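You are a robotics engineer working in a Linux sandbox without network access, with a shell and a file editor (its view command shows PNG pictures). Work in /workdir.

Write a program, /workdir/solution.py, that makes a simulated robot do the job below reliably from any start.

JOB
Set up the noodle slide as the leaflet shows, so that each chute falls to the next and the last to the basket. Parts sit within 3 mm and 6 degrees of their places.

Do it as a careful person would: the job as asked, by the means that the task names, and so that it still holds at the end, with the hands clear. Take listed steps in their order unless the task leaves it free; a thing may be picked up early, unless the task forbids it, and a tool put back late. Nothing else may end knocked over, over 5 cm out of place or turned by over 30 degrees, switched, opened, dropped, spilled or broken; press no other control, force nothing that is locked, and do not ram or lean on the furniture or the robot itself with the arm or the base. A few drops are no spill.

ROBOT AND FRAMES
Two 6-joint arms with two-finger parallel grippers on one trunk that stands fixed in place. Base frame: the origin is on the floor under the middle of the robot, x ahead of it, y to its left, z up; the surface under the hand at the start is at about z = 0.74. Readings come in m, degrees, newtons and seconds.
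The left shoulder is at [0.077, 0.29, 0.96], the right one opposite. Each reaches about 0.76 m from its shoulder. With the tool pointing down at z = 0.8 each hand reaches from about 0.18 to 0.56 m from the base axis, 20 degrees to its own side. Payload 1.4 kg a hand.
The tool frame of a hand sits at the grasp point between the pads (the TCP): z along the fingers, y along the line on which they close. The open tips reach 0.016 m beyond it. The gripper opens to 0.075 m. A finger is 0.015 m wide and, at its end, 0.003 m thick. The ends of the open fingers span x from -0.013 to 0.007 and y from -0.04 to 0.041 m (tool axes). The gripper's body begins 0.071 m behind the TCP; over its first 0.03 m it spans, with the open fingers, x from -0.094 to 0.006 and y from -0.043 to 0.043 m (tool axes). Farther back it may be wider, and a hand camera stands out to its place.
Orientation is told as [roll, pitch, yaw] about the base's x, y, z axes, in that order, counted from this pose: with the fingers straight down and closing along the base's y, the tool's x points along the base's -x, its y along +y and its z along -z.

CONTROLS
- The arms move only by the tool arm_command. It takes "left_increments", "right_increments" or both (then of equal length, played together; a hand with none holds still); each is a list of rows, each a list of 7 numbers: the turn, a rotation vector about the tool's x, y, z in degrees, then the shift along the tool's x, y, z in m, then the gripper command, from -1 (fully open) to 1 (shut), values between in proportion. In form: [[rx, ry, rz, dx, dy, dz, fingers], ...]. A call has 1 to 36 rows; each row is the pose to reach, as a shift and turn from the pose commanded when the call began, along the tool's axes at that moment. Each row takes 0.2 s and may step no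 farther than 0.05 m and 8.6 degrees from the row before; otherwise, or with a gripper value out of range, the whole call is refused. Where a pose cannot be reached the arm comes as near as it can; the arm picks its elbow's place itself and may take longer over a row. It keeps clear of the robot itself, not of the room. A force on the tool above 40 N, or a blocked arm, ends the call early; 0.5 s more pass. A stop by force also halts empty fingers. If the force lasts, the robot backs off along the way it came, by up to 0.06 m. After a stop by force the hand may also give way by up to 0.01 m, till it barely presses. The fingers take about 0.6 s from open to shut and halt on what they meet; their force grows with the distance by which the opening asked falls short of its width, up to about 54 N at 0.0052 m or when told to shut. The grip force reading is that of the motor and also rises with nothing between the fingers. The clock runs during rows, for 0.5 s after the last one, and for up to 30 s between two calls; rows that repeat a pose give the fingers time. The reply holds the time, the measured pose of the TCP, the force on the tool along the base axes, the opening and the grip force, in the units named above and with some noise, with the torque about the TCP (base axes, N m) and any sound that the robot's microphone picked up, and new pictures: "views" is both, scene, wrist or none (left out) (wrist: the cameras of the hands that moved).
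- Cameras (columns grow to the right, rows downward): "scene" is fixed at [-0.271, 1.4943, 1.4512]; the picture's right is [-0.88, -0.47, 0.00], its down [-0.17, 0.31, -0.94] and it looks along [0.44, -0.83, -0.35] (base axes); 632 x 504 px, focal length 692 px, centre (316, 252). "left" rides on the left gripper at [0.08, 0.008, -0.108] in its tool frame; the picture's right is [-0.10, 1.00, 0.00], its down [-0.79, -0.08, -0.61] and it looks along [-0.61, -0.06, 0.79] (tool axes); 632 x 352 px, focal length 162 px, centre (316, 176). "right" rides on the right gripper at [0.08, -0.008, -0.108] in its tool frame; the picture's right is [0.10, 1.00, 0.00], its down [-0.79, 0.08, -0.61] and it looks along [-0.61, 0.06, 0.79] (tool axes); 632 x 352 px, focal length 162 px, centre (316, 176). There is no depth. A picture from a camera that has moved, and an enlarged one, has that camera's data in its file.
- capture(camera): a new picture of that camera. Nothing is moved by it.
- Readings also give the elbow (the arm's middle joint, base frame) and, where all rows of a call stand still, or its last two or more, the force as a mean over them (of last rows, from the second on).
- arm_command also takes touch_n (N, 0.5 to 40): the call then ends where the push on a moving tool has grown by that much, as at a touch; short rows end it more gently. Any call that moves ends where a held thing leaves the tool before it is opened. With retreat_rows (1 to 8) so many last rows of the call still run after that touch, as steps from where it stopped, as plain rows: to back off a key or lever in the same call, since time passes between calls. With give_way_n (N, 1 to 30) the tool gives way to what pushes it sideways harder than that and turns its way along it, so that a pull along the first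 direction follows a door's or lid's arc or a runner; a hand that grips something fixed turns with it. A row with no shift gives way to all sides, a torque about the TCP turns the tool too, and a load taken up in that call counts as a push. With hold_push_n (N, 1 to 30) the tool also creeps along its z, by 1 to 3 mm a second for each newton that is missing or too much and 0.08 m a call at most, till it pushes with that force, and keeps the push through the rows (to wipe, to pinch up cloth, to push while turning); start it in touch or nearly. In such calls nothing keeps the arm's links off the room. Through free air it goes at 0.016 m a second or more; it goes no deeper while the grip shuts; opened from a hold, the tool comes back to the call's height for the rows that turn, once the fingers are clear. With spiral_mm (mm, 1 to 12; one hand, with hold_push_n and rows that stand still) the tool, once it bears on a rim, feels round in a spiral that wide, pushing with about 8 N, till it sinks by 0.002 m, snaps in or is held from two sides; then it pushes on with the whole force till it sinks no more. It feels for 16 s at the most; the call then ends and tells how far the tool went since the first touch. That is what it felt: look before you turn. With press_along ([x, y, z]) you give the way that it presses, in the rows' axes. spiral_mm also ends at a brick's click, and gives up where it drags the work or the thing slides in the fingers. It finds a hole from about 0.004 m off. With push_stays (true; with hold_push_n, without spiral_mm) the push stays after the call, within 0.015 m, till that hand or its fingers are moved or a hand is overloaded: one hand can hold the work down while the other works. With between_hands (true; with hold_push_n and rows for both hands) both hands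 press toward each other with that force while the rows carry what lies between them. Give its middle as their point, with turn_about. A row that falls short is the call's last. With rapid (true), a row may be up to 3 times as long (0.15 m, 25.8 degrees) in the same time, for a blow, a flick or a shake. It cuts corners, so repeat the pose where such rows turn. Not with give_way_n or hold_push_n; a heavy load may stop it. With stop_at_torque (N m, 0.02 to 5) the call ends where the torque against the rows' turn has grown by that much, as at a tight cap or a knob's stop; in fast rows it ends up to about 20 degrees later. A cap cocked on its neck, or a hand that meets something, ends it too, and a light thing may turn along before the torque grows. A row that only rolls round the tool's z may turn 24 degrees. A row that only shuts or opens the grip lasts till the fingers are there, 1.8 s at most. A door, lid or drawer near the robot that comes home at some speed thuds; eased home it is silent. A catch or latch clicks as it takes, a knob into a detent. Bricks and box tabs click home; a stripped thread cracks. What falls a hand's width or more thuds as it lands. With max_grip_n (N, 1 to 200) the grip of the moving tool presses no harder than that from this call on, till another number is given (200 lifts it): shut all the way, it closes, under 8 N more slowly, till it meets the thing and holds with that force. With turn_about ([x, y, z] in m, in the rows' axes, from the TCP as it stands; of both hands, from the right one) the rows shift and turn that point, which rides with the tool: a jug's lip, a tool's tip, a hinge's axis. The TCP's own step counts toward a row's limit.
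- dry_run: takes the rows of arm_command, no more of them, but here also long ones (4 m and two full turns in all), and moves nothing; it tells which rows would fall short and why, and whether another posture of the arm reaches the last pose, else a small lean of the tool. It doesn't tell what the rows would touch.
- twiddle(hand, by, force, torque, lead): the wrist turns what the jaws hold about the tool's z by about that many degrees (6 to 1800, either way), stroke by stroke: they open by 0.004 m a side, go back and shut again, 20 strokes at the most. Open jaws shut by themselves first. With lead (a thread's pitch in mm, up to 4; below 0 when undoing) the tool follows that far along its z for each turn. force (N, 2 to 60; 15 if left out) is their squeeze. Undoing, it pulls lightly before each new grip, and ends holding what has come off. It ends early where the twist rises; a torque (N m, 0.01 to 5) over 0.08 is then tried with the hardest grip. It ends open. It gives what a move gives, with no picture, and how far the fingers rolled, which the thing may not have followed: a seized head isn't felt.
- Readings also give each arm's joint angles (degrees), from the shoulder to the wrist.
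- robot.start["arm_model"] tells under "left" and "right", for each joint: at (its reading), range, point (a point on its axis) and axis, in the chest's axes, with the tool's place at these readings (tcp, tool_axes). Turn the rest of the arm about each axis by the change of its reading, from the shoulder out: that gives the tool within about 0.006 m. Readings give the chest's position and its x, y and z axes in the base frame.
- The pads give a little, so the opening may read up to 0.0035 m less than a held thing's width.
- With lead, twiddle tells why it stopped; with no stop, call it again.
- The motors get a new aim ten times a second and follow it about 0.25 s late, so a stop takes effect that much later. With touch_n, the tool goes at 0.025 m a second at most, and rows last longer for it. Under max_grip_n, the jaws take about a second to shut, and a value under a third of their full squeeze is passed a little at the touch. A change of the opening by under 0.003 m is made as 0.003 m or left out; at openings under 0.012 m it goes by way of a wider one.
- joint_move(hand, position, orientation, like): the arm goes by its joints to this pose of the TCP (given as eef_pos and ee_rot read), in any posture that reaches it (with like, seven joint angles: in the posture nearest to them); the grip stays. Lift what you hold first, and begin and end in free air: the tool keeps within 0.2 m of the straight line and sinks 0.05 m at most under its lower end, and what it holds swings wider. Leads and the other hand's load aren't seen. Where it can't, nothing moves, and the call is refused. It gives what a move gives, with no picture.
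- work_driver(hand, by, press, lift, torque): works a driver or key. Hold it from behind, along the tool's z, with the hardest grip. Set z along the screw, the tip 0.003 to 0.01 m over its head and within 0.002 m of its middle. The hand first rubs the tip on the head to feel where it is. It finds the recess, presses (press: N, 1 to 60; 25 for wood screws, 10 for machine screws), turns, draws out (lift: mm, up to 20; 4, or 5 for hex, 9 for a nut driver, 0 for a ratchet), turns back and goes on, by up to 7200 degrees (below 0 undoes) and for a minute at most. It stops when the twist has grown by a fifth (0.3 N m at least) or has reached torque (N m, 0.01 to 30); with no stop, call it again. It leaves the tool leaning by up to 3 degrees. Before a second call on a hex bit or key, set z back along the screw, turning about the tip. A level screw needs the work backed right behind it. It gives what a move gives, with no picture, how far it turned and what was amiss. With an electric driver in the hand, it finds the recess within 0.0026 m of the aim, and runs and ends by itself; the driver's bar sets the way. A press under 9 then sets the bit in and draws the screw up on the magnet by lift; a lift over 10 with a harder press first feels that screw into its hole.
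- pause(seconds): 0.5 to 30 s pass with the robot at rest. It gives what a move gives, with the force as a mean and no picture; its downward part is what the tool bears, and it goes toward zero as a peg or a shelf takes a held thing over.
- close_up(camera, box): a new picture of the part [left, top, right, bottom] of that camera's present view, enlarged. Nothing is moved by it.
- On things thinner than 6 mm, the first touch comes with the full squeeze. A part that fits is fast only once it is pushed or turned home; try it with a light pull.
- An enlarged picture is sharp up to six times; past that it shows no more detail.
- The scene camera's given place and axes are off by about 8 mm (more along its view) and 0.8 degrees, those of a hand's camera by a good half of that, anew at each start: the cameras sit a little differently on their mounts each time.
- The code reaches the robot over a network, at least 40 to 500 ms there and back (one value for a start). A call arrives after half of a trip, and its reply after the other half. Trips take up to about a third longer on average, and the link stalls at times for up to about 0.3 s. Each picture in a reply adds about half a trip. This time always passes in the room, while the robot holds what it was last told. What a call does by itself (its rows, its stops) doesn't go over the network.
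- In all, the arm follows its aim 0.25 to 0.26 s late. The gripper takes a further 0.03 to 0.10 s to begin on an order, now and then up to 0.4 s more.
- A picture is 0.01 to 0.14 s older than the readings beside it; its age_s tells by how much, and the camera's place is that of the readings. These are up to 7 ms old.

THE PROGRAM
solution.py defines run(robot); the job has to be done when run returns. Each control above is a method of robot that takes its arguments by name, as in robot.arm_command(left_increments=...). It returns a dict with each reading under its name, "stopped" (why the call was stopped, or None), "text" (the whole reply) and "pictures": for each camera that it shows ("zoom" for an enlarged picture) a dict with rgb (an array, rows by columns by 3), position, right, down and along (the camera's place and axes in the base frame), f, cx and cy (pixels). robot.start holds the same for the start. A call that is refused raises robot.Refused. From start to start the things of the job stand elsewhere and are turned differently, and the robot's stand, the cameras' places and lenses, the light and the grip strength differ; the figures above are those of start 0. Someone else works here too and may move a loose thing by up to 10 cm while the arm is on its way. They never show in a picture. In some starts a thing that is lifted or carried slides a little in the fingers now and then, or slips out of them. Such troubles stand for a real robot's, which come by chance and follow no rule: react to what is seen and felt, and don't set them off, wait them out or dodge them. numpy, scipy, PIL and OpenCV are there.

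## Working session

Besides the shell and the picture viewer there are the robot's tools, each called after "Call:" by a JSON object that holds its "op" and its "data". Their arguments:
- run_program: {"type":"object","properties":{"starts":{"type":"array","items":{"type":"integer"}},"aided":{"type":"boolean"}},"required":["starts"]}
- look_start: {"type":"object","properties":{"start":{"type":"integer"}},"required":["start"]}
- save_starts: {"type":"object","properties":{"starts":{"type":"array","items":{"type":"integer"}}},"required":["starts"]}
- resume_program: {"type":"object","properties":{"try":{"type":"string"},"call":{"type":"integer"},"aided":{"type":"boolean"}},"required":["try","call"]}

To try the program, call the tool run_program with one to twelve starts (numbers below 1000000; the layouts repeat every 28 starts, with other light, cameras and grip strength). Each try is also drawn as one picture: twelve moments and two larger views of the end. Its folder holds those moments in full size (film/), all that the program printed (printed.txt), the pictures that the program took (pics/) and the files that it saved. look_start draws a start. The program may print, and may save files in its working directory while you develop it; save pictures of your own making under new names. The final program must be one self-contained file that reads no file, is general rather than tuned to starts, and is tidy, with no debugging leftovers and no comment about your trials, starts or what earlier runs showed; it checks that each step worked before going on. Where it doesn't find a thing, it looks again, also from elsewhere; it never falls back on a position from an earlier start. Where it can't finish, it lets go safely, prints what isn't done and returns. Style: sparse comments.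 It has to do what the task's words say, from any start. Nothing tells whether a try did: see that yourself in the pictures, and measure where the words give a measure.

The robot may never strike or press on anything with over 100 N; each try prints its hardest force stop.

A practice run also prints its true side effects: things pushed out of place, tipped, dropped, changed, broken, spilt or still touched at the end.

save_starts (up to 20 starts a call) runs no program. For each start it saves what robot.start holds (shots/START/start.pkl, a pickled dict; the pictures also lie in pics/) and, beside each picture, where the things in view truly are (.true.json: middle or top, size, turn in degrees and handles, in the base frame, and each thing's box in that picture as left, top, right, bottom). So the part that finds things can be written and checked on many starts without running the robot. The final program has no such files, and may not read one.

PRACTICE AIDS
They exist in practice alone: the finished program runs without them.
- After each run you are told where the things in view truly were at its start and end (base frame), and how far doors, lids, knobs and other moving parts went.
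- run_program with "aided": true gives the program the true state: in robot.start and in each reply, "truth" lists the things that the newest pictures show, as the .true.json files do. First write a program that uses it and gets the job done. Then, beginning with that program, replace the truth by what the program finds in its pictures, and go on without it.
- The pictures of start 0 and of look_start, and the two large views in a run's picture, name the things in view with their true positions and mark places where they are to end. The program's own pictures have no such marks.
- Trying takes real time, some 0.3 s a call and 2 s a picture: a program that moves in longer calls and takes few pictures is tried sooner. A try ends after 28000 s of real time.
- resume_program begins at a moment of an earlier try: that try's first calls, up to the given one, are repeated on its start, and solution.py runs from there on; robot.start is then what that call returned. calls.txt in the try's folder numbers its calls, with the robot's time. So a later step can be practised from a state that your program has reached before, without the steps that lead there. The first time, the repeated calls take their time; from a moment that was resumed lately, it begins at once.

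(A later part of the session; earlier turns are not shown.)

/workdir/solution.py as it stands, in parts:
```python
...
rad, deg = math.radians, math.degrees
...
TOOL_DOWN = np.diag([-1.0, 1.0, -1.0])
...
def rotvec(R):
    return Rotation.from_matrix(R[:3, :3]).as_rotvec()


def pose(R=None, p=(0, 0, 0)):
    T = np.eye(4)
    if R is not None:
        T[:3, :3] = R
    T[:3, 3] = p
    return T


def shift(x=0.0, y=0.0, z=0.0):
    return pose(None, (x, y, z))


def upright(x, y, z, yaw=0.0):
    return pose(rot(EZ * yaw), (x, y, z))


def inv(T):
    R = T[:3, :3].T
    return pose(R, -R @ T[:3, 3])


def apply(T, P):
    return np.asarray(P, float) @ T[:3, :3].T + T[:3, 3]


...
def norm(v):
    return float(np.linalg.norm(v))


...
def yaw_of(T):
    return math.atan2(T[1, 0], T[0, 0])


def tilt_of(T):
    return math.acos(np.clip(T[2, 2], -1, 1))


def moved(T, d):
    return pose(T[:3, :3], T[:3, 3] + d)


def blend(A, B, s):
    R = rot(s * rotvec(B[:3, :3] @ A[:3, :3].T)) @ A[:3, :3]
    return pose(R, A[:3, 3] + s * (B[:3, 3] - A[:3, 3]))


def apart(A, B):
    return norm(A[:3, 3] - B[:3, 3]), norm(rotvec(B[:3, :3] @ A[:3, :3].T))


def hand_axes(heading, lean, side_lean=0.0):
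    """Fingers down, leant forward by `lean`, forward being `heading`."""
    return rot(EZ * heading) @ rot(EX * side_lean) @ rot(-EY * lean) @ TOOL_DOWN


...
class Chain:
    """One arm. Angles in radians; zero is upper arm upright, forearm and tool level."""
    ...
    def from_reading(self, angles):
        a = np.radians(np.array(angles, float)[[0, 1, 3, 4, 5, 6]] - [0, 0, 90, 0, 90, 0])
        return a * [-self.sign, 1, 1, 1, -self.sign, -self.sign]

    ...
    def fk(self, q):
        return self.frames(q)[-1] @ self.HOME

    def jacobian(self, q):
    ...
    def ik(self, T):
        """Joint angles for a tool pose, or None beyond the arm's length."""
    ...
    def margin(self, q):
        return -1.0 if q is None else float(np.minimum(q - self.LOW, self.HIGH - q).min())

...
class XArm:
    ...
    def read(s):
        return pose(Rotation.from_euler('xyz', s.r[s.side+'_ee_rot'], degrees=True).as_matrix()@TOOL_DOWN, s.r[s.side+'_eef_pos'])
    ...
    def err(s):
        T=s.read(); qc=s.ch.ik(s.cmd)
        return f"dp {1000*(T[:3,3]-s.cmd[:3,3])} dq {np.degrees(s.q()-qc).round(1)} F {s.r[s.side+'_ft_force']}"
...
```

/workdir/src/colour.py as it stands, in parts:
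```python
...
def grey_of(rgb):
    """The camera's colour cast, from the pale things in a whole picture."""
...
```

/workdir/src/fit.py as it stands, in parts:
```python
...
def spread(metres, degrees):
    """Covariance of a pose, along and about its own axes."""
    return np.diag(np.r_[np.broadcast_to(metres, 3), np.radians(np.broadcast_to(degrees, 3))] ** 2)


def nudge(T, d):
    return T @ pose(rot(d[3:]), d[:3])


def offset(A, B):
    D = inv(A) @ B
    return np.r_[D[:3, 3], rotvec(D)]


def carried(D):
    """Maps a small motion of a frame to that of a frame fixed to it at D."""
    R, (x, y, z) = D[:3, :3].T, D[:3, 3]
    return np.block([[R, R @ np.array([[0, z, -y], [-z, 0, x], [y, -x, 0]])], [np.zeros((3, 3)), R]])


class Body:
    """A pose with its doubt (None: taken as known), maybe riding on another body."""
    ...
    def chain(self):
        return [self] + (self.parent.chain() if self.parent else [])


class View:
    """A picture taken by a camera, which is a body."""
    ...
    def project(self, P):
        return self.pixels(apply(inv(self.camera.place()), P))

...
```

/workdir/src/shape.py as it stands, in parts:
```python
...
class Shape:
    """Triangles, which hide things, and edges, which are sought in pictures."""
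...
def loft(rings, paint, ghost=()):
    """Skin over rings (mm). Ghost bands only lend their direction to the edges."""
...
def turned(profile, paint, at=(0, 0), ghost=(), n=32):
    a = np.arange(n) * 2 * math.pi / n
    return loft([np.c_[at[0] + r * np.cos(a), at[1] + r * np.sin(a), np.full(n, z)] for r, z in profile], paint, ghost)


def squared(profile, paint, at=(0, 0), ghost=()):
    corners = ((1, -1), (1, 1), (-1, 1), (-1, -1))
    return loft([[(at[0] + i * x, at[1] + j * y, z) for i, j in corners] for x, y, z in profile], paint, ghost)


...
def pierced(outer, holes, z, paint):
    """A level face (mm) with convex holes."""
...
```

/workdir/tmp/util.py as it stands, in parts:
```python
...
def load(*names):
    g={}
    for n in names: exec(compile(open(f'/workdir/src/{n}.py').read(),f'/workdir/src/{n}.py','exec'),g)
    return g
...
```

View /workdir/tmp/a.png

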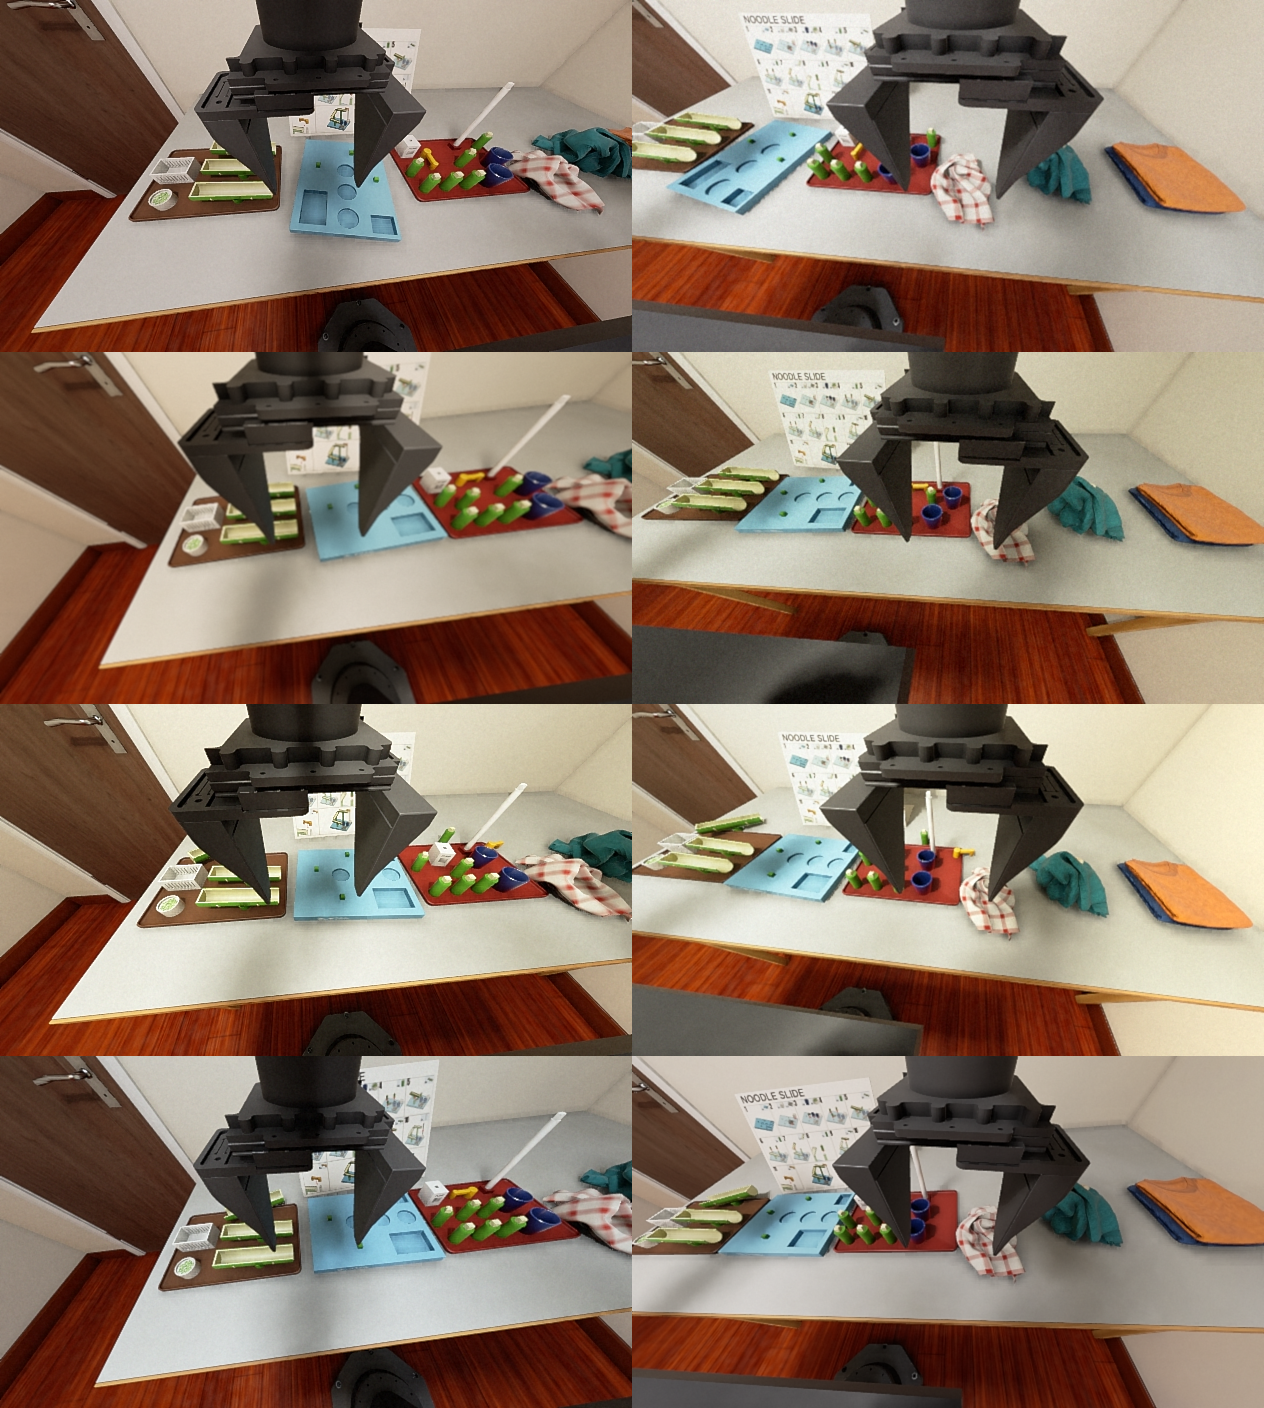

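```bash
cd /workdir; cat > src/parts.py <<'E'


# --------------------------------------------------------------- the toy (mm)

TABLE, TRAY, DECK = 0.74, 0.745, 22
PEGS = (-35, -70), (-95, 25), (0, 85)
RECESSES = (-28, 7.5), (42, 7.5), (112, 7.5)
PUMP_POCKET, BASKET_POCKET = (120, 85, 21, 26), (90, -70, 44.25, 29.7)
RECESS_DEPTH, POCKET_DEPTH, POST_HEIGHT, PEG_HEIGHT = 7.5, 15, 50, 12


def base_shape():
    a = np.arange(24) * math.pi / 12
    circle = np.c_[np.cos(a), np.sin(a)]
    square = np.array([(1, -1), (1, 0), (1, 1), (0, 1), (-1, 1), (-1, 0), (-1, -1), (0, -1)])
    lofts, holes = [squared([(0, 0, 0), (150, 118, 0), (150, 118, DECK), (0, 0, DECK)], BLUE, ghost=[2])], []
    lofts += [peg(6, 1.6, DECK, DECK + PEG_HEIGHT, GREEN, BLUE, at) for at in PEGS]
    for at in RECESSES:
        floor = DECK - RECESS_DEPTH
        lofts.append(turned([(25, DECK), (24, DECK), (24, floor), (0, floor)], BLUE, at, ghost=[0]))
        holes.append(circle * 24.3 + at)
    for x, y, a, b in PUMP_POCKET, BASKET_POCKET:
        floor = DECK - POCKET_DEPTH
        lofts.append(squared([(a + 1, b + 1, DECK), (a, b, DECK), (a, b, floor), (0, 0, floor)], BLUE, (x, y), [0]))
        holes.append(square * (a, b) + (x, y))
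    return Shape(*lofts, pierced(square * (150, 118), holes, DECK, BLUE))


def finger_shape(width):
    levels = [(-72, -93, 19, 12), (-64, -93, 21, 12), (-48, -59, 19, 8), (-35, -45, 14, 7), (-20, -31, 7.5, 6),
              (-2, -19, 4, 4), (15, -6.5, 2, 2)]
    lofts = []
    for s in 1, -1:
        rings = np.array([[(6, s * width / 2, z), (6, s * (width / 2 + front), z), (x, s * (width / 2 + back), z),
                           (x, s * width / 2, z)][::s] for z, x, front, back in levels])
        lofts.append(loft([np.tile(rings[0].mean(0), (4, 1)), *rings, np.tile(rings[-1].mean(0), (4, 1))], BLACK))
    return Shape(*lofts, squared([(0, 0, -110), (50, 50, -110), (50, 50, -70), (0, 0, -70)], BLACK, (-42, 0)))
E
cat > src/arm.py <<'E'


# -------------------------------------------------------------------- the arms

def camera_of(picture):
    U, _, V = np.linalg.svd(np.c_[picture['right'], picture['down'], picture['along']])
    return pose(U @ V, picture['position'])


class Arm:
    """Poses and angles are the true ones: the readings with the learnt errors put right."""
    PLAY = np.radians([0.13, 0.35, 0.35, 0.6, 0.55, 0.55])
    OPEN = 0.075

    def __init__(self, robot, side):
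        self.robot, self.side, self.chain = robot, side, Chain(side)
        self.errors = np.zeros(12)
        self.note(robot.start)
        self.aim, self.opening = self.reading, self.OPEN
        self.stated_mount = inv(self.reading) @ camera_of(robot.start['pictures'][side])
        self.lens = robot.start['pictures'][side]
        self.grey = grey_of(self.lens['rgb'])

    def note(self, reply):
        self.reply = reply
        turn = Rotation.from_euler('xyz', reply[self.side + '_ee_rot'], degrees=True).as_matrix()
        self.reading = pose(turn @ TOOL_DOWN, reply[self.side + '_eef_pos'])
        self.width, self.force = reply[self.side + '_width'], np.array(reply[self.side + '_ft_force'])
        self.read_angles = self.chain.ik(self.reading)
        if self.read_angles is None:
            self.read_angles = self.chain.from_reading(reply[self.side + '_joint angles'])
        return reply

    @property
    def q(self):
        return self.read_angles + self.errors[:6]

    @property
    def tool(self):
        return self.chain.fk(self.q)

    @property
    def mount(self):
        return nudge(self.stated_mount, self.errors[6:])

    def camera(self, read_angles, errors):
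        """Where the camera is, and how that changes with the errors."""
        q = read_angles + errors[:6]
        tool, mount = self.chain.fk(q), nudge(self.stated_mount, errors[6:])
        J = np.kron(np.eye(2), tool[:3, :3].T) @ self.chain.jacobian(q)
        return tool @ mount, np.c_[carried(mount) @ J, np.eye(6)]

    def send(self, poses, **options):
        """Rows toward poses as they would be read; True unless the call was stopped."""
        fingers = 1 - 2 * min(max(self.opening / self.OPEN, 0), 1)
        steps = [inv(self.aim) @ T for T in poses]
        rows = [[float(v) for v in (*np.degrees(rotvec(D)), *D[:3, 3], fingers)] for D in steps]
        self.note(self.robot.arm_command(**{self.side + '_increments': rows}, **options))
        self.aim = self.reading if self.reply['stopped'] else poses[-1]
        return not self.reply['stopped']

    def follow(self, path, pace=0.03, rest=0, **options):
        """Goes along a path of joint angles, easing in and out."""
        poses = [self.aim]
        for a, b in zip([self.q, *path], path):
            count = int(np.abs(b - a).max() / rad(3)) + 1
            poses += [self.chain.fk(a + (b - a) * (k + 1) / count - self.errors[:6]) for k in range(count)]
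        gaps = np.array([apart(a, b) for a, b in zip(poses, poses[1:])])
        length = np.r_[0, np.cumsum(np.maximum(gaps[:, 0] / pace, gaps[:, 1] / rad(200 * pace)) + 1e-9)]
        count = int(length[-1]) + (3 if length[-1] > 0.7 else 1)
        speed = np.minimum(np.minimum(np.arange(count) + 1, np.arange(count)[::-1] + 1), 3)
        rows = []
        for s in np.interp(np.cumsum(speed) / speed.sum() * length[-1], length, np.arange(len(length))):
            k = min(int(s), len(poses) - 2)
            rows.append(blend(poses[k], poses[k + 1], s - k))
        rows += rows[-1:] * rest
        return all(self.send(rows[k:k + 36], **options) for k in range(0, len(rows), 36))

    def picture(self, points=None):
        """The whole view, or the part of it that holds the points."""
        if points is None:
            picture = self.note(self.robot.capture(camera=self.side))['pictures'][self.side]
        else:
            whole = View(self.lens, Body(self.tool @ self.mount), self.grey)
            p = np.clip(whole.project(points), 0, whole.size)
            half = whole.size / 2 * np.clip((np.ptp(p, axis=0) / whole.size).max(), 1 / 6, 1)
            middle = np.clip((p.min(0) + p.max(0)) / 2, half, whole.size - half)
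            box = [int(round(v)) for v in (*(middle - half), *(middle + half))]
            picture = self.note(self.robot.close_up(camera=self.side, box=box))['pictures']['zoom']
        return picture


class Calibration:
    """Learns the errors of the joints' readings and of the cameras' mounts from sightings of the base."""
    EXPECTED = np.r_[np.radians([2.0] * 6), [0.004] * 3, np.radians([0.5] * 3)]
    LEFT_OVER = spread(0.0008, 0.2)
    FLAT = [0, 1, 5]

    def __init__(self, arms):
        self.arms, self.sightings, self.places = arms, [], []
        self.doubt = np.diag(np.tile(self.EXPECTED ** 2, 2))

    def camera_doubt(self, arm):
        k = 12 * self.arms.index(arm)
        J = arm.camera(arm.read_angles, arm.errors)[1]
        return J @ self.doubt[k:k + 12, k:k + 12] @ J.T + self.LEFT_OVER

    def add(self, arm, seen, doubt, base_moved=False):
        """`seen` is the camera's pose in the base's frame."""
        if base_moved or not self.places:
            T = arm.tool @ arm.mount @ inv(seen)
            self.places.append(upright(T[0, 3], T[1, 3], TABLE, yaw_of(T)))
        self.sightings.append((arm, arm.read_angles, seen, np.linalg.inv(doubt + self.LEFT_OVER), len(self.places) - 1))
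        return self.solve()

    def solve(self):
        for _ in range(3):
            n = 24 + 3 * len(self.places)
            H, b = np.diag(np.r_[np.tile(self.EXPECTED ** -2, 2), np.ones(n - 24)]), np.zeros(n)
            b[:24] = -H[:24, :24] @ np.concatenate([arm.errors for arm in self.arms])
            for arm, angles, seen, weight, place in self.sightings:
                camera, by_errors = arm.camera(angles, arm.errors)
                expected = inv(self.places[place]) @ camera
                J, k = np.zeros((6, n)), 12 * self.arms.index(arm)
                J[:, k:k + 12], J[:, 24 + 3 * place:27 + 3 * place] = by_errors, -carried(expected)[:, self.FLAT]
                r = offset(expected, seen)
                misfit = r @ weight @ r
                weight = weight / (1 + misfit / 40)
                H += J.T @ weight @ J
                b += J.T @ weight @ r
            self.doubt = np.linalg.inv(H)
            step = self.doubt @ b
            for k, arm in enumerate(self.arms):
                arm.errors = arm.errors + step[12 * k:12 * k + 12]
            self.places = [T @ upright(x, y, 0, yaw) for T, (x, y, yaw) in zip(self.places, step[24:].reshape(-1, 3))]
        return misfit
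E
cat > src/xs.py <<'E'

import pickle
np.set_printoptions(precision=2,suppress=True,linewidth=200)
def NS(p): return type('P',(),p)
def post_shape(): return Shape(turned([(0,0),(12,0),(12.9,1),(12.9,38),(13.4,48.5),(12.5,50),(0,50)],GREEN),peg(6,1.8,50,62,CREAM,GREEN))
def mmdeg(d): return (d*[1000,1000,1000,57.3,57.3,57.3]).round(1)
class X:
    def __init__(s,robot):
        s.robot=robot; s.arms=[Arm(robot,'left'),Arm(robot,'right')]; s.cal=Calibration(s.arms); s.log=[]; s.out=open('log.txt','w')
        s.truth0=robot.start['truth']
        t=s.things('noodle slide base')[0]
        s.base=Body(upright(*t['centre'][:2],TABLE,rad(t['yaw'])),None,base_shape())
    def p(s,*a): print(*a,file=s.out,flush=True)
    def things(s,name,truth=None):
        truth=truth or s.truth0
        if isinstance(truth,dict): truth=truth.get('things') or [t for v in truth.values() for t in v]
        return [t for t in truth if t['name']==name]
    def hand(s,A): return Body(A.tool,None,finger_shape(A.width*1000))
    def go(s,A,T,line=False,**kw):
        q=A.chain.ik(T); assert A.chain.margin(q)>0.02,(T,q)
        path=[A.chain.ik(blend(A.tool,T,k/6)) for k in range(1,7)] if line else [q]
        return A.follow(path,**kw)
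    def corners(s,b,m=0.006):
        lo,hi=b.shape.low-m,b.shape.high+m
        return apply(b.place(),[(x,y,z) for x in(lo[0],hi[0]) for y in(lo[1],hi[1]) for z in(lo[2],hi[2])])
    def sight(s,A,others=()):
        pic=A.picture(s.corners(s.base,0.02))
        cam=Body(A.tool@A.mount,s.cal.camera_doubt(A)+spread(.003,.3)); v=View(pic,cam,A.grey); T0=cam.T; s.base.doubt=None
        bodies=[s.base,s.hand(A),*others]
        fit([v],bodies,[s.base],(40,20,8,4)); cam.doubt=spread(.02,4); d=fit([v],bodies,[s.base],(4,3))[cam]
        m=s.cal.add(A,inv(s.base.T)@cam.T,d); s.base.T=s.cal.places[-1]
        s.p('sight',A.side,round(s.base.match,2),s.base.seen,mmdeg(offset(T0,cam.T)),mmdeg(np.sqrt(np.diag(d))),'misfit',round(m,1))
        s.log.append(('sight',A.side,pic,A.read_angles,cam.T,s.base.T))
    def calibrate(s,A):
        c=s.base.T[:3,3]; sg=A.chain.sign
        for dx,dy,z,h,l in ((-0.1,0.1,0.98,-20,0),(-0.08,0.12,0.92,-70,5),(-0.12,0.0,0.92,20,10),(-0.15,0.05,0.88,-20,45),(-0.05,0.05,0.9,-10,30)):
            s.go(A,pose(hand_axes(rad(h*sg),rad(l)),(c[0]+dx,c[1]+dy*sg,z)),rest=4); s.sight(A)
        s.p('errors',np.degrees(A.errors[:6]),mmdeg(A.errors[6:]),'base',s.base.T[:3,3]*1000,deg(yaw_of(s.base.T)))
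    def servo(s,A,T,tol=0.0007,tries=6,dither=False):
        qd=A.chain.ik(T); errs=[]
        for k in range(tries):
            e=qd-A.q; err=A.tool[:3,3]-T[:3,3]; errs.append(round(1000*norm(err[:2]),1))
            if norm(err[:2])<tol and np.abs(e).max()<rad(.6): break
            qa=A.chain.ik(A.aim)+A.errors[:6]; lag=qa-A.q
            if dither and k==0:
                rows=[A.chain.fk(qd-A.errors[:6]+A.PLAY*a*np.array([1,1,-1,1,1,1])) for a in (2.2,2.2,-1.9,-1.9,1.6,1.6,-1.3,-1.3,1,1,-.8,-.8,.5,.5,0,0)]
                A.send(rows); continue
            sg=np.sign(e); new=qd+sg*np.maximum(lag*sg,0.8*A.PLAY)
            new=np.where(np.abs(e)<0.2*A.PLAY,qa,new)
            A.send([A.chain.fk(new-A.errors[:6])]*3)
        else: errs.append(round(1000*norm((A.tool[:3,3]-T[:3,3])[:2]),1))
        s.p('servo',dither,errs)
    def grip(s,A,w,force=30):
        A.opening=w; A.send([A.aim]*3,max_grip_n=force)
E
cat > src/x4.py <<'E'

def run(robot):
    x=X(robot); A=x.arms[1]; x.p(type(x.truth0), str(x.truth0)[:300])
    try: go(x,A,robot)
    finally: pickle.dump(x.log,open('log.pkl','wb'))
def go(x,A,robot):
    x.calibrate(A)
    S=post_shape(); posts=[Body(upright(*t['centre'][:2],TRAY,rad(t['yaw'])),None,S) for t in x.things('post piece')]
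    post=min(posts,key=lambda b:norm(b.T[:2,3]-[0.43,-0.1]))
    G=pose(hand_axes(rad(10),rad(20)),post.T[:3,3]+[0,0,0.036])
    A.opening=0.05
    x.go(A,moved(G,[0,0,0.1])); x.go(A,G@shift(0,0,-0.05),True,rest=4)
    pic=A.picture(x.corners(post,0.015)); cam=Body(A.tool@A.mount,x.cal.camera_doubt(A)); post.doubt=spread([.01,.01,.001],[.3,.3,10]); T0=cam.T; P0=post.T
    fit([View(pic,cam,A.grey)],posts+[x.hand(A)],[post],(30,12,5,3)); post.T=T0@inv(cam.T)@post.T
    x.p('post',post.match,mmdeg(offset(P0,post.T))); x.log.append(('pre',pic,T0,post.T,A.width))
    G=pose(hand_axes(rad(10),rad(20)),post.T[:3,3]+[0,0,0.036])
    x.go(A,G,True,rest=2); x.servo(A,G,0.001); x.grip(A,0); x.p('width',A.width,A.reply['right_grasp_force'])
    held=inv(A.tool)@post.T
    x.go(A,moved(G,[0,0,0.09]),True,rest=4)
    def inhand(held,target=None):
        cam=Body(A.tool@A.mount,x.cal.camera_doubt(A) if target is not None else None); b=Body(inv(A.mount)@held,spread(.002,3),S,cam); h=Body(inv(A.mount),None,finger_shape(A.width*1000),cam)
        pts=x.corners(b,0.004)
        if target is not None: pts=np.r_[pts,apply(target,[(0.02,0.02,0),(-0.02,-0.02,0),(0.02,-0.02,0),(-0.02,0.02,0)])]
        pic=A.picture(pts); T0=cam.T=A.tool@A.mount; v=View(pic,cam,A.grey); x.base.doubt=spread([.003,.003,1e-5],[.001,.001,1]); B0=x.base.T
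        d=fit([v],[b,h,x.base],[b]+([x.base] if target is not None else []),(20,10,5,3))
        new=A.mount@b.T; B=T0@inv(cam.T)@x.base.T; x.base.T=B0
        tr=x.things('post piece',A.reply['truth']); tr=max(tr,key=lambda t:t['centre'][2])
        x.p('inhand',round(b.match,2),round(x.base.match,2),mmdeg(offset(held,new)),mmdeg(np.sqrt(np.diag(d[b]))),'base',mmdeg(offset(B0,B)),'est',1000*apply(A.tool@new,[0,0,0.031]),deg(yaw_of(A.tool@new)),deg(tilt_of(A.tool@new)),'true',tr['centre'],tr['yaw'],tr['tilt'])
        x.log.append(('hand',pic,T0,A.tool@new,A.width,B))
        return new,B
    held,_=inhand(held)
    slot=shift(-0.035,-0.07,0.022)
    for n,(dx,dy,dyaw) in enumerate(((0,0,0),(1.5,0,0),(0,2.5,0),(0,0,7),(-3.5,0,0),(0,0,0))):
        x.p('--- try',dx,dy,dyaw)
        goal=x.base.T@slot; x.go(A,moved(goal,[0,0,0.035])@inv(held),n>0,rest=4)
        held,B=inhand(held,goal); goal=B@slot
        goal=moved(goal,[dx/1000,dy/1000,0])@upright(0,0,0,rad(dyaw))
        T=moved(goal,[0,0,0.016])@inv(held); x.go(A,T,True,rest=2); x.servo(A,T,dither=n%2==0)
        a0=A.aim; f0=A.force
        for k in range(1,12):
            A.send([moved(a0,[0,0,-0.003*k])]*2)
            o=offset(B@slot,A.tool@held); x.p(k*3,mmdeg(o),A.force,A.reply['stopped'],[l for l in A.reply['text'].split('\n') if not l.startswith(('left','right','time','chest'))])
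            if A.force[2]-f0[2]>22 or A.reply['stopped']: break
        held,_=inhand(held,x.base.T@slot)
        if n==5: break
        for k in (0.005,0.010,0.015,0.02,0.03):
            A.send([moved(A.aim,[0,0,0.005])]*2); x.p('up',mmdeg(offset(B@slot,A.tool@held)),A.force)
    x.grip(A,0.05); x.go(A,A.tool@shift(0,0,-0.07),True,rest=2,views='both')
E
cat > mk.sh <<'E'
#!/bin/sh
cd /workdir/src; for n in "$@"; do cat $n.py; done > ../solution.py
E
chmod +x mk.sh; ./mk.sh kin shape colour fit parts arm xs x4; python -c "import ast;ast.parse(open('solution.py').read())"
```

```text
(no output)
```

Call:
{"op": "run_program", "data": {"starts": [0], "aided": true}}

```text
start 0: the program crashed; ended at 0 s after 0 calls; force stops 0; side effects: none; picture: runs/008_start0/film.png
truly, at the start (base frame, m): noodle slide base middle [0.499, 0.03, 0.757], turned -91.0 degrees; post piece middle [0.439, -0.18, 0.776], turned -90.0 degrees; bamboo chute middle [0.458, 0.307, 0.77], turned -92.0 degrees; post piece middle [0.577, -0.424, 0.776], turned -47.0 degrees; post piece middle [0.439, -0.24, 0.776], turned -90.0 degrees; bamboo chute middle [0.532, 0.304, 0.77], turned -92.0 degrees; post piece middle [0.503, -0.171, 0.776], turned 114.0 degrees; post piece middle [0.439, -0.3, 0.776], turned -90.0 degrees; post piece middle [0.514, -0.267, 0.776], turned -131.0 degrees; bamboo chute middle [0.689, 0.356, 0.765], turned -10.0 degrees; dipping cup middle [0.445, -0.37, 0.77], turned -90.0 degrees; dipping cup middle [0.507, -0.432, 0.77], turned -90.0 degrees; noodle basket middle [0.554, 0.471, 0.764], turned -92.0 degrees; spring onion dish middle [0.469, 0.474, 0.757], turned -92.0 degrees; water pump middle [0.583, -0.19, 0.77], turned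 -90.0 degrees; riser pipe middle [0.592, -0.375, 0.848], turned -90.0 degrees
truly, at the end (base frame, m): noodle slide base middle [0.499, 0.03, 0.757], turned -91.0 degrees; post piece middle [0.439, -0.18, 0.776], turned -90.0 degrees; bamboo chute middle [0.458, 0.307, 0.77], turned -92.0 degrees; post piece middle [0.577, -0.424, 0.776], turned -47.0 degrees; post piece middle [0.439, -0.24, 0.776], turned -90.0 degrees; bamboo chute middle [0.532, 0.304, 0.77], turned -92.0 degrees; post piece middle [0.503, -0.171, 0.776], turned 114.0 degrees; post piece middle [0.439, -0.3, 0.776], turned -90.0 degrees; post piece middle [0.514, -0.267, 0.776], turned -131.0 degrees; bamboo chute middle [0.689, 0.356, 0.765], turned -10.0 degrees; dipping cup middle [0.445, -0.37, 0.77], turned -90.0 degrees; dipping cup middle [0.507, -0.432, 0.77], turned -90.0 degrees; noodle basket middle [0.554, 0.471, 0.764], turned -92.0 degrees; spring onion dish middle [0.469, 0.474, 0.757], turned -92.0 degrees; water pump middle [0.583, -0.19, 0.77], turned -90.0 degrees; riser pipe middle [0.592, -0.375, 0.848], turned -90.0 degrees
Traceback (most recent call last):
  File "solution.py", line 723, in run
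    try: go(x,A,robot)
         ~~^^^^^^^^^^^
  File "solution.py", line 726, in go
    x.calibrate(A)
    ~~~~~~~~~~~^^^
  File "solution.py", line 702, in calibrate
    s.go(A,pose(hand_axes(rad(h*sg),rad(l)),(c[0]+dx,c[1]+dy*sg,z)),rest=4); s.sight(A)
    ~~~~^^^^^^^^^^^^^^^^^^^^^^^^^^^^^^^^^^^^^^^^^^^^^^^^^^^^^^^^^^^^^^^^^^^
  File "solution.py", line 685, in go
    q=A.chain.ik(T); assert A.chain.margin(q)>0.02,(T,q)
                            ^^^^^^^^^^^^^^^^^^^^^^
AssertionError: (array([[-0.94, -0.34,  0.  ,  0.4 ],
       [-0.34,  0.94,  0.  , -0.07],
       [ 0.  ,  0.  , -1.  ,  0.98],
       [ 0.  ,  0.  ,  0.  ,  1.  ]]), array([ 0.57,  0.82, -0.91,  1.66, -0.  ,  0.22]))
```

```bash
cd /workdir; python - <<'E'
import re
s=open('src/xs.py').read()
s=s.replace("""            s.go(A,pose(hand_axes(rad(h*sg),rad(l)),(c[0]+dx,c[1]+dy*sg,z)),rest=4); s.sight(A)""","""            for extra in range(0,40,3):
                T=pose(hand_axes(rad(h*sg),rad(l+extra)),(c[0]+dx,c[1]+dy*sg,z))
                if A.chain.margin(A.chain.ik(T))>0.08: s.go(A,T,rest=4); s.sight(A); break""")
open('src/xs.py','w').write(s)
import sys; sys.path.insert(0,'tmp')
from util import *
globals().update(load('kin'))
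c=Chain('right')
for p in ((0.439,-0.18,0.88),(0.439,-0.18,0.78),(0.43,0.066,0.84),(0.43,0.066,0.795)):
    for h in (10,25): print(p,h,deg(c.margin(c.ik(pose(hand_axes(rad(h),rad(20)),p)))))
E
./mk.sh kin shape colour fit parts arm xs x4
```

```text
(0.439, -0.18, 0.88) 10 50.9788024637806
(0.439, -0.18, 0.88) 25 50.9867418550163
(0.439, -0.18, 0.78) 10 64.33830864740025
(0.439, -0.18, 0.78) 25 64.33445307291984
(0.43, 0.066, 0.84) 10 34.87546919414993
(0.43, 0.066, 0.84) 25 38.386817143773676
(0.43, 0.066, 0.795) 10 40.94198892922025
(0.43, 0.066, 0.795) 25 43.60207310408667
```

Call:
{"op": "run_program", "data": {"starts": [0], "aided": true}}

```text
start 0: the program crashed; ended at 6 s after 2 calls; force stops 0; side effects: none; picture: runs/009_start0/film.png
truly, at the start (base frame, m): noodle slide base middle [0.499, 0.03, 0.757], turned -91.0 degrees; post piece middle [0.439, -0.18, 0.776], turned -90.0 degrees; bamboo chute middle [0.458, 0.307, 0.77], turned -92.0 degrees; post piece middle [0.577, -0.424, 0.776], turned -47.0 degrees; post piece middle [0.439, -0.24, 0.776], turned -90.0 degrees; bamboo chute middle [0.532, 0.304, 0.77], turned -92.0 degrees; post piece middle [0.503, -0.171, 0.776], turned 114.0 degrees; post piece middle [0.439, -0.3, 0.776], turned -90.0 degrees; post piece middle [0.514, -0.267, 0.776], turned -131.0 degrees; bamboo chute middle [0.689, 0.356, 0.765], turned -10.0 degrees; dipping cup middle [0.445, -0.37, 0.77], turned -90.0 degrees; dipping cup middle [0.507, -0.432, 0.77], turned -90.0 degrees; noodle basket middle [0.554, 0.471, 0.764], turned -92.0 degrees; spring onion dish middle [0.469, 0.474, 0.757], turned -92.0 degrees; water pump middle [0.583, -0.19, 0.77], turned -90.0 degrees; riser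 pipe middle [0.592, -0.375, 0.848], turned -90.0 degrees
truly, at the end (base frame, m): noodle slide base middle [0.499, 0.03, 0.757], turned -91.0 degrees; post piece middle [0.439, -0.18, 0.776], turned -90.0 degrees; bamboo chute middle [0.458, 0.307, 0.77], turned -92.0 degrees; post piece middle [0.577, -0.424, 0.776], turned -47.0 degrees; post piece middle [0.439, -0.24, 0.776], turned -90.0 degrees; bamboo chute middle [0.532, 0.304, 0.77], turned -92.0 degrees; post piece middle [0.503, -0.171, 0.776], turned 114.0 degrees; post piece middle [0.439, -0.3, 0.776], turned -90.0 degrees; post piece middle [0.514, -0.267, 0.776], turned -131.0 degrees; bamboo chute middle [0.689, 0.356, 0.765], turned -10.0 degrees; dipping cup middle [0.445, -0.37, 0.77], turned -90.0 degrees; dipping cup middle [0.507, -0.432, 0.77], turned -90.0 degrees; noodle basket middle [0.554, 0.471, 0.764], turned -92.0 degrees; spring onion dish middle [0.469, 0.474, 0.757], turned -92.0 degrees; water pump middle [0.583, -0.19, 0.77], turned -90.0 degrees; riser pipe middle [0.592, -0.375, 0.848], turned -90.0 degrees
Traceback (most recent call last):
  File "solution.py", line 725, in run
    try: go(x,A,robot)
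         ~~^^^^^^^^^^^
  File "solution.py", line 728, in go
    x.calibrate(A)
    ~~~~~~~~~~~^^^
  File "solution.py", line 704, in calibrate
    if A.chain.margin(A.chain.ik(T))>0.08: s.go(A,T,rest=4); s.sight(A); break
                                                             ~~~~~~~^^^
  File "solution.py", line 692, in sight
    pic=A.picture(s.corners(s.base,0.02))
  File "solution.py", line 618, in picture
    picture = self.note(self.robot.close_up(camera=self.side, box=box))['pictures']['zoom']
              ~~~~~~~~~^^^^^^^^^^^^^^^^^^^^^^^^^^^^^^^^^^^^^^^^^^^^^^^^
  File "solution.py", line 555, in note
    turn = Rotation.from_euler('xyz', reply[self.side + '_ee_rot'], degrees=True).as_matrix()
                                      ~~~~~^^^^^^^^^^^^^^^^^^^^^^^
KeyError: 'right_ee_rot'
```

```bash
cd /workdir; cut -c1-260 $(ls -d runs/* | tail -1)/log.txt
```

```text
<class 'list'> [{'name': 'noodle slide base', 'centre': [0.499, 0.03, 0.757], 'size': [0.3, 0.236, 0.034], 'yaw': -91.0, 'tilt': 0, 'foot_top_z': [0.74, 0.774]}, {'name': 'post piece', 'centre': [0.439, -0.18, 0.776], 'size': [0.027, 0.027, 0.062], 'yaw': -90.
```

```bash
cd /workdir; python - <<'E'
s=open('src/arm.py').read()
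a=s.index("    def picture(self"); b=s.index("class Calibration")
s=s[:a]+'''    def picture(self, points):
        """The part of the camera's view that holds the points."""
        whole = View(self.lens, Body(self.tool @ self.mount), self.grey)
        p = np.clip(whole.project(points), 0, whole.size)
        half = whole.size / 2 * np.clip((np.ptp(p, axis=0) / whole.size).max(), 1 / 6, 1)
        middle = np.clip((p.min(0) + p.max(0)) / 2, half, whole.size - half)
        box = [int(round(v)) for v in (*(middle - half), *(middle + half))]
        self.shot = self.robot.close_up(camera=self.side, box=box)
        picture = self.shot['pictures']['zoom']
        self.drift = offset(self.reading, camera_of(picture) @ inv(self.stated_mount))
        self.set_reading(camera_of(picture) @ inv(self.stated_mount))
        return picture


'''+s[b:]
s=s.replace('''        self.reading = pose(turn @ TOOL_DOWN, reply[self.side + '_eef_pos'])
        self.width, self.force = reply[self.side + '_width'], np.array(reply[self.side + '_ft_force'])
        self.read_angles = self.chain.ik(self.reading)
        if self.read_angles is None:
            self.read_angles = self.chain.from_reading(reply[self.side + '_joint angles'])
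        return reply
''','''        self.width, self.force = reply[self.side + '_width'], np.array(reply[self.side + '_ft_force'])
        self.read_angles = self.chain.from_reading(reply[self.side + '_joint angles'])
        self.set_reading(pose(turn @ TOOL_DOWN, reply[self.side + '_eef_pos']))

    def set_reading(self, T):
        q = self.chain.ik(T)
        self.reading, self.read_angles = T, self.read_angles if q is None else q
''')
open('src/arm.py','w').write(s)
s=open('src/x4.py').read()
s=s.replace("A.reply['truth']","A.shot['truth']").replace("; x.p(type(x.truth0), str(x.truth0)[:300])","")
open('src/x4.py','w').write(s)
s=open('src/xs.py').read()
s=s.replace("'misfit',round(m,1))","'misfit',round(m,1),'drift',mmdeg(A.drift))")
open('src/xs.py','w').write(s)
E
./mk.sh kin shape colour fit parts arm xs x4
```

```text
(no output)
```

Call:
{"op": "run_program", "data": {"starts": [0], "aided": true}}

```text
start 0: the program crashed; ended at 34 s after 15 calls; force stops 0; side effects: slide pump is still touched; picture: runs/010_start0/film.png
truly, at the start (base frame, m): noodle slide base middle [0.499, 0.03, 0.757], turned -91.0 degrees; post piece middle [0.439, -0.18, 0.776], turned -90.0 degrees; bamboo chute middle [0.458, 0.307, 0.77], turned -92.0 degrees; post piece middle [0.577, -0.424, 0.776], turned -47.0 degrees; post piece middle [0.439, -0.24, 0.776], turned -90.0 degrees; bamboo chute middle [0.532, 0.304, 0.77], turned -92.0 degrees; post piece middle [0.503, -0.171, 0.776], turned 114.0 degrees; post piece middle [0.439, -0.3, 0.776], turned -90.0 degrees; post piece middle [0.514, -0.267, 0.776], turned -131.0 degrees; bamboo chute middle [0.689, 0.356, 0.765], turned -10.0 degrees; dipping cup middle [0.445, -0.37,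 0.77], turned -90.0 degrees; dipping cup middle [0.507, -0.432, 0.77], turned -90.0 degrees; noodle basket middle [0.554, 0.471, 0.764], turned -92.0 degrees; spring onion dish middle [0.469, 0.474, 0.757], turned -92.0 degrees; water pump middle [0.583, -0.19, 0.77], turned -90.0 degrees; riser pipe middle [0.592, -0.375, 0.848], turned -90.0 degrees
truly, at the end (base frame, m): noodle slide base middle [0.499, 0.03, 0.757], turned -91.0 degrees; post piece middle [0.439, -0.18, 0.776], turned -90.0 degrees; bamboo chute middle [0.458, 0.307, 0.77], turned -92.0 degrees; post piece middle [0.577, -0.424, 0.776], turned -47.0 degrees; post piece middle [0.439, -0.24, 0.776], turned -90.0 degrees; bamboo chute middle [0.532, 0.304, 0.77], turned -92.0 degrees; post piece middle [0.503, -0.171, 0.776], turned 114.0 degrees; post piece middle [0.439, -0.3, 0.776], turned -90.0 degrees; post piece middle [0.514, -0.267, 0.776], turned -131.0 degrees; bamboo chute middle [0.689, 0.356, 0.765], turned -10.0 degrees; dipping cup middle [0.445, -0.37, 0.77], turned -90.0 degrees; dipping cup middle [0.507, -0.432, 0.77], turned -90.0 degrees; noodle basket middle [0.554, 0.471, 0.764], turned -92.0 degrees; spring onion dish middle [0.469, 0.474, 0.757], turned -92.0 degrees; water pump middle [0.56, -0.192, 0.779], turned -92.0 degrees; riser pipe middle [0.592, -0.375, 0.848], turned -90.0 degrees
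Traceback (most recent call last):
  File "solution.py", line 726, in run
    try: go(x,A,robot)
         ~~^^^^^^^^^^^
  File "solution.py", line 739, in go
    x.go(A,G,True,rest=2); x.servo(A,G,0.001); x.grip(A,0); x.p('width',A.width,A.reply['right_grasp_force'])
                           ~~~~~~~^^^^^^^^^^^
  File "solution.py", line 718, in servo
    A.send([A.chain.fk(new-A.errors[:6])]*3)
    ~~~~~~^^^^^^^^^^^^^^^^^^^^^^^^^^^^^^^^^^
  File "solution.py", line 588, in send
    self.note(self.robot.arm_command(**{self.side + '_increments': rows}, **options))
              ~~~~~~~~~~~~~~~~~~~~~~^^^^^^^^^^^^^^^^^^^^^^^^^^^^^^^^^^^^^^^^^^^^^^^^
Refused: row 1 steps farther than a row can; nothing moved
```

```bash
cd /workdir; cut -c1-260 $(ls -d runs/* | tail -1)/log.txt
```

```text
sight right 0.98 411 [ 2.  -3.4 -7.1 -0.5  0.6 -2.1] [1.8 2.7 0.6 0.4 0.2 0.2] misfit 0.0 drift [-0.3 -0.1 -0.1  0.1 -0.  -0. ]
sight right 0.91 458 [-3.2 -5.3 -2.8 -0.4 -0.2 -0.3] [1.7 1.6 0.7 0.2 0.3 0.2] misfit 0.4 drift [-0.2 -0.5  0.  -0.   0.1  0. ]
sight right 0.96 473 [ 1.9  0.8  1.3  0.3 -0.4 -0.1] [1.7 1.3 0.4 0.2 0.3 0.1] misfit 0.9 drift [ 0.   0.2 -0.   0.1 -0.1  0.3]
sight right 0.7 560 [ 0.4 -0.9 -3.   0.2  0.2 -0.5] [0.7 1.1 0.5 0.2 0.1 0.1] misfit 2.2 drift [-0.1 -0.3  0.7  0.   0.1 -0. ]
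sight right 0.99 518 [-0.6 -1.5  0.5 -0.   0.1 -0.1] [0.7 0.9 0.3 0.2 0.1 0.1] misfit 1.2 drift [-0.3 -0.   0.  -0.   0.1  0. ]
errors [-0.   -0.09  0.18 -0.75  0.61 -1.83] [ 2.3 -2.2 -6.   0.1 -0.  -0.3] base [504.16  28.45 740.  ] -91.25670247413738
post 0.5611510791366906 [ 1.3  5.2  0.  -0.3  0.5  1.5]
```

```bash
cd /workdir; d=$(ls -d runs/* | tail -1); cut -c1-150 $d/calls.txt; ls $d/film $d/pics | head -40
```

```text
1 5.1 s arm_command
2 5.4 s close_up
3 9.6 s arm_command
4 9.9 s close_up
5 13.8 s arm_command
6 14.2 s close_up
7 18.7 s arm_command
8 19.1 s close_up
9 23.2 s arm_command
10 23.6 s close_up
11 26.7 s arm_command
12 30.1 s arm_command
13 30.4 s close_up
14 33.7 s arm_command
runs/010_start0/film:
00_0s.png
01_5s.png
02_5s.png
03_14s.png
04_14s.png
05_19s.png
06_19s.png
07_27s.png
08_27s.png
09_34s.png
10_34s.png
11_34s.png

runs/010_start0/pics:
000_left.json
000_left.png
000_right.json
000_right.png
000_scene.json
000_scene.png
003_zoom.json
003_zoom.png
005_zoom.json
005_zoom.png
008_zoom.json
008_zoom.png
010_zoom.json
010_zoom.png
013_zoom.json
013_zoom.png
017_zoom.json
017_zoom.png
```

View /workdir/runs/010_start0/film.png

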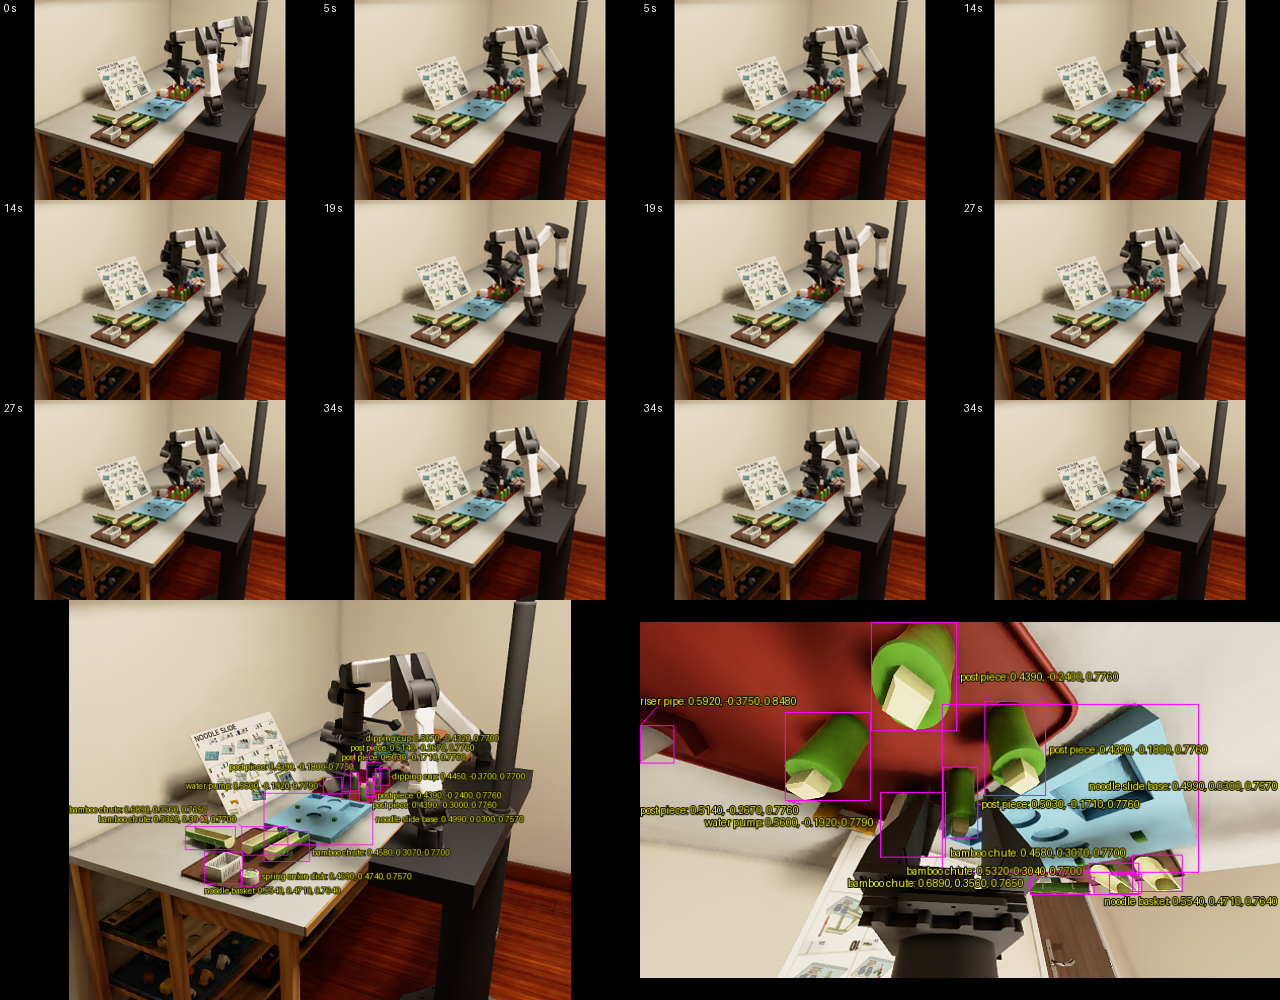

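```bash
cd /workdir; cat > tmp/q.py <<'E'
import sys; sys.path.insert(0,'/workdir/tmp')
from util import *
globals().update(load('kin'))
log=pickle.load(open('/workdir/runs/010_start0/log.pkl','rb')); c=Chain('right')
for l in log:
    if l[0]=='sight':
        T=c.fk(l[3]); print(T[:3,3],Rotation.from_matrix(T[:3,:3]@TOOL_DOWN).as_euler('xyz',degrees=True))
print([(0.499+dx,0.03-dy,z,-h,l) for dx,dy,z,h,l in ((-0.1,0.1,0.98,-20,0),(-0.08,0.12,0.92,-70,5),(-0.12,0.0,0.92,20,10),(-0.15,0.05,0.88,-20,45),(-0.05,0.05,0.9,-10,30))])
E
python tmp/q.py
```

```text
[ 0.4001 -0.0705  0.9808] [ 0.5424 -6.5106 20.4034]
[ 0.4163 -0.0901  0.9172] [ 0.8094 -4.8491 69.2955]
[0.3786 0.0001 0.9197] [-1.3057 -6.2681  1.1529]
[ 0.3643 -0.061   0.8769] [  1.9516 -40.2978  38.4244]
[ 0.4609 -0.0217  0.8974] [  1.5373 -26.6393  29.2695]
[(0.399, -0.07, 0.98, 20, 0), (0.419, -0.09, 0.92, 70, 5), (0.379, 0.03, 0.92, -20, 10), (0.349, -0.020000000000000004, 0.88, 20, 45), (0.449, -0.020000000000000004, 0.9, 10, 30)]
```

```bash
cd /workdir; python - <<'E'
s=open('src/xs.py').read()
s=s.replace("    def p(s,*a)","""        send=robot.arm_command
        def logged(**kw):
            r=send(**kw); t=[l for l in r['text'].split('\\n') if not l.startswith(('left_','right_','time','chest')) and 'joints allow' not in l]
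            if t or r['stopped']: s.p('  NOTE',r['stopped'],t)
            return r
        for A in s.arms: A.robot=type('R',(),dict(arm_command=staticmethod(logged),close_up=staticmethod(robot.close_up)))
    def park(s,A): s.go(A,pose(hand_axes(rad(30*A.chain.sign),0),(0.27,0.45*A.chain.sign,0.98)))
    def p(s,*a)""")
s=s.replace("        return A.follow(path,**kw)","""        A.follow(path,**kw); d=apart(A.aim,A.reading)
        if d[0]>0.012 or d[1]>0.06: s.p('OFF',d); raise RuntimeError('off')""")
open('src/xs.py','w').write(s)
s=open('src/x4.py').read()
s=s.replace("    x.calibrate(A)","    x.park(x.arms[0]); x.calibrate(A)").replace(",A.reply['stopped'],[l for l in A.reply['text'].split('\\n') if not l.startswith(('left','right','time','chest'))])",")")
open('src/x4.py','w').write(s)
E
./mk.sh kin shape colour fit parts arm xs x4
```

```text
(no output)
```

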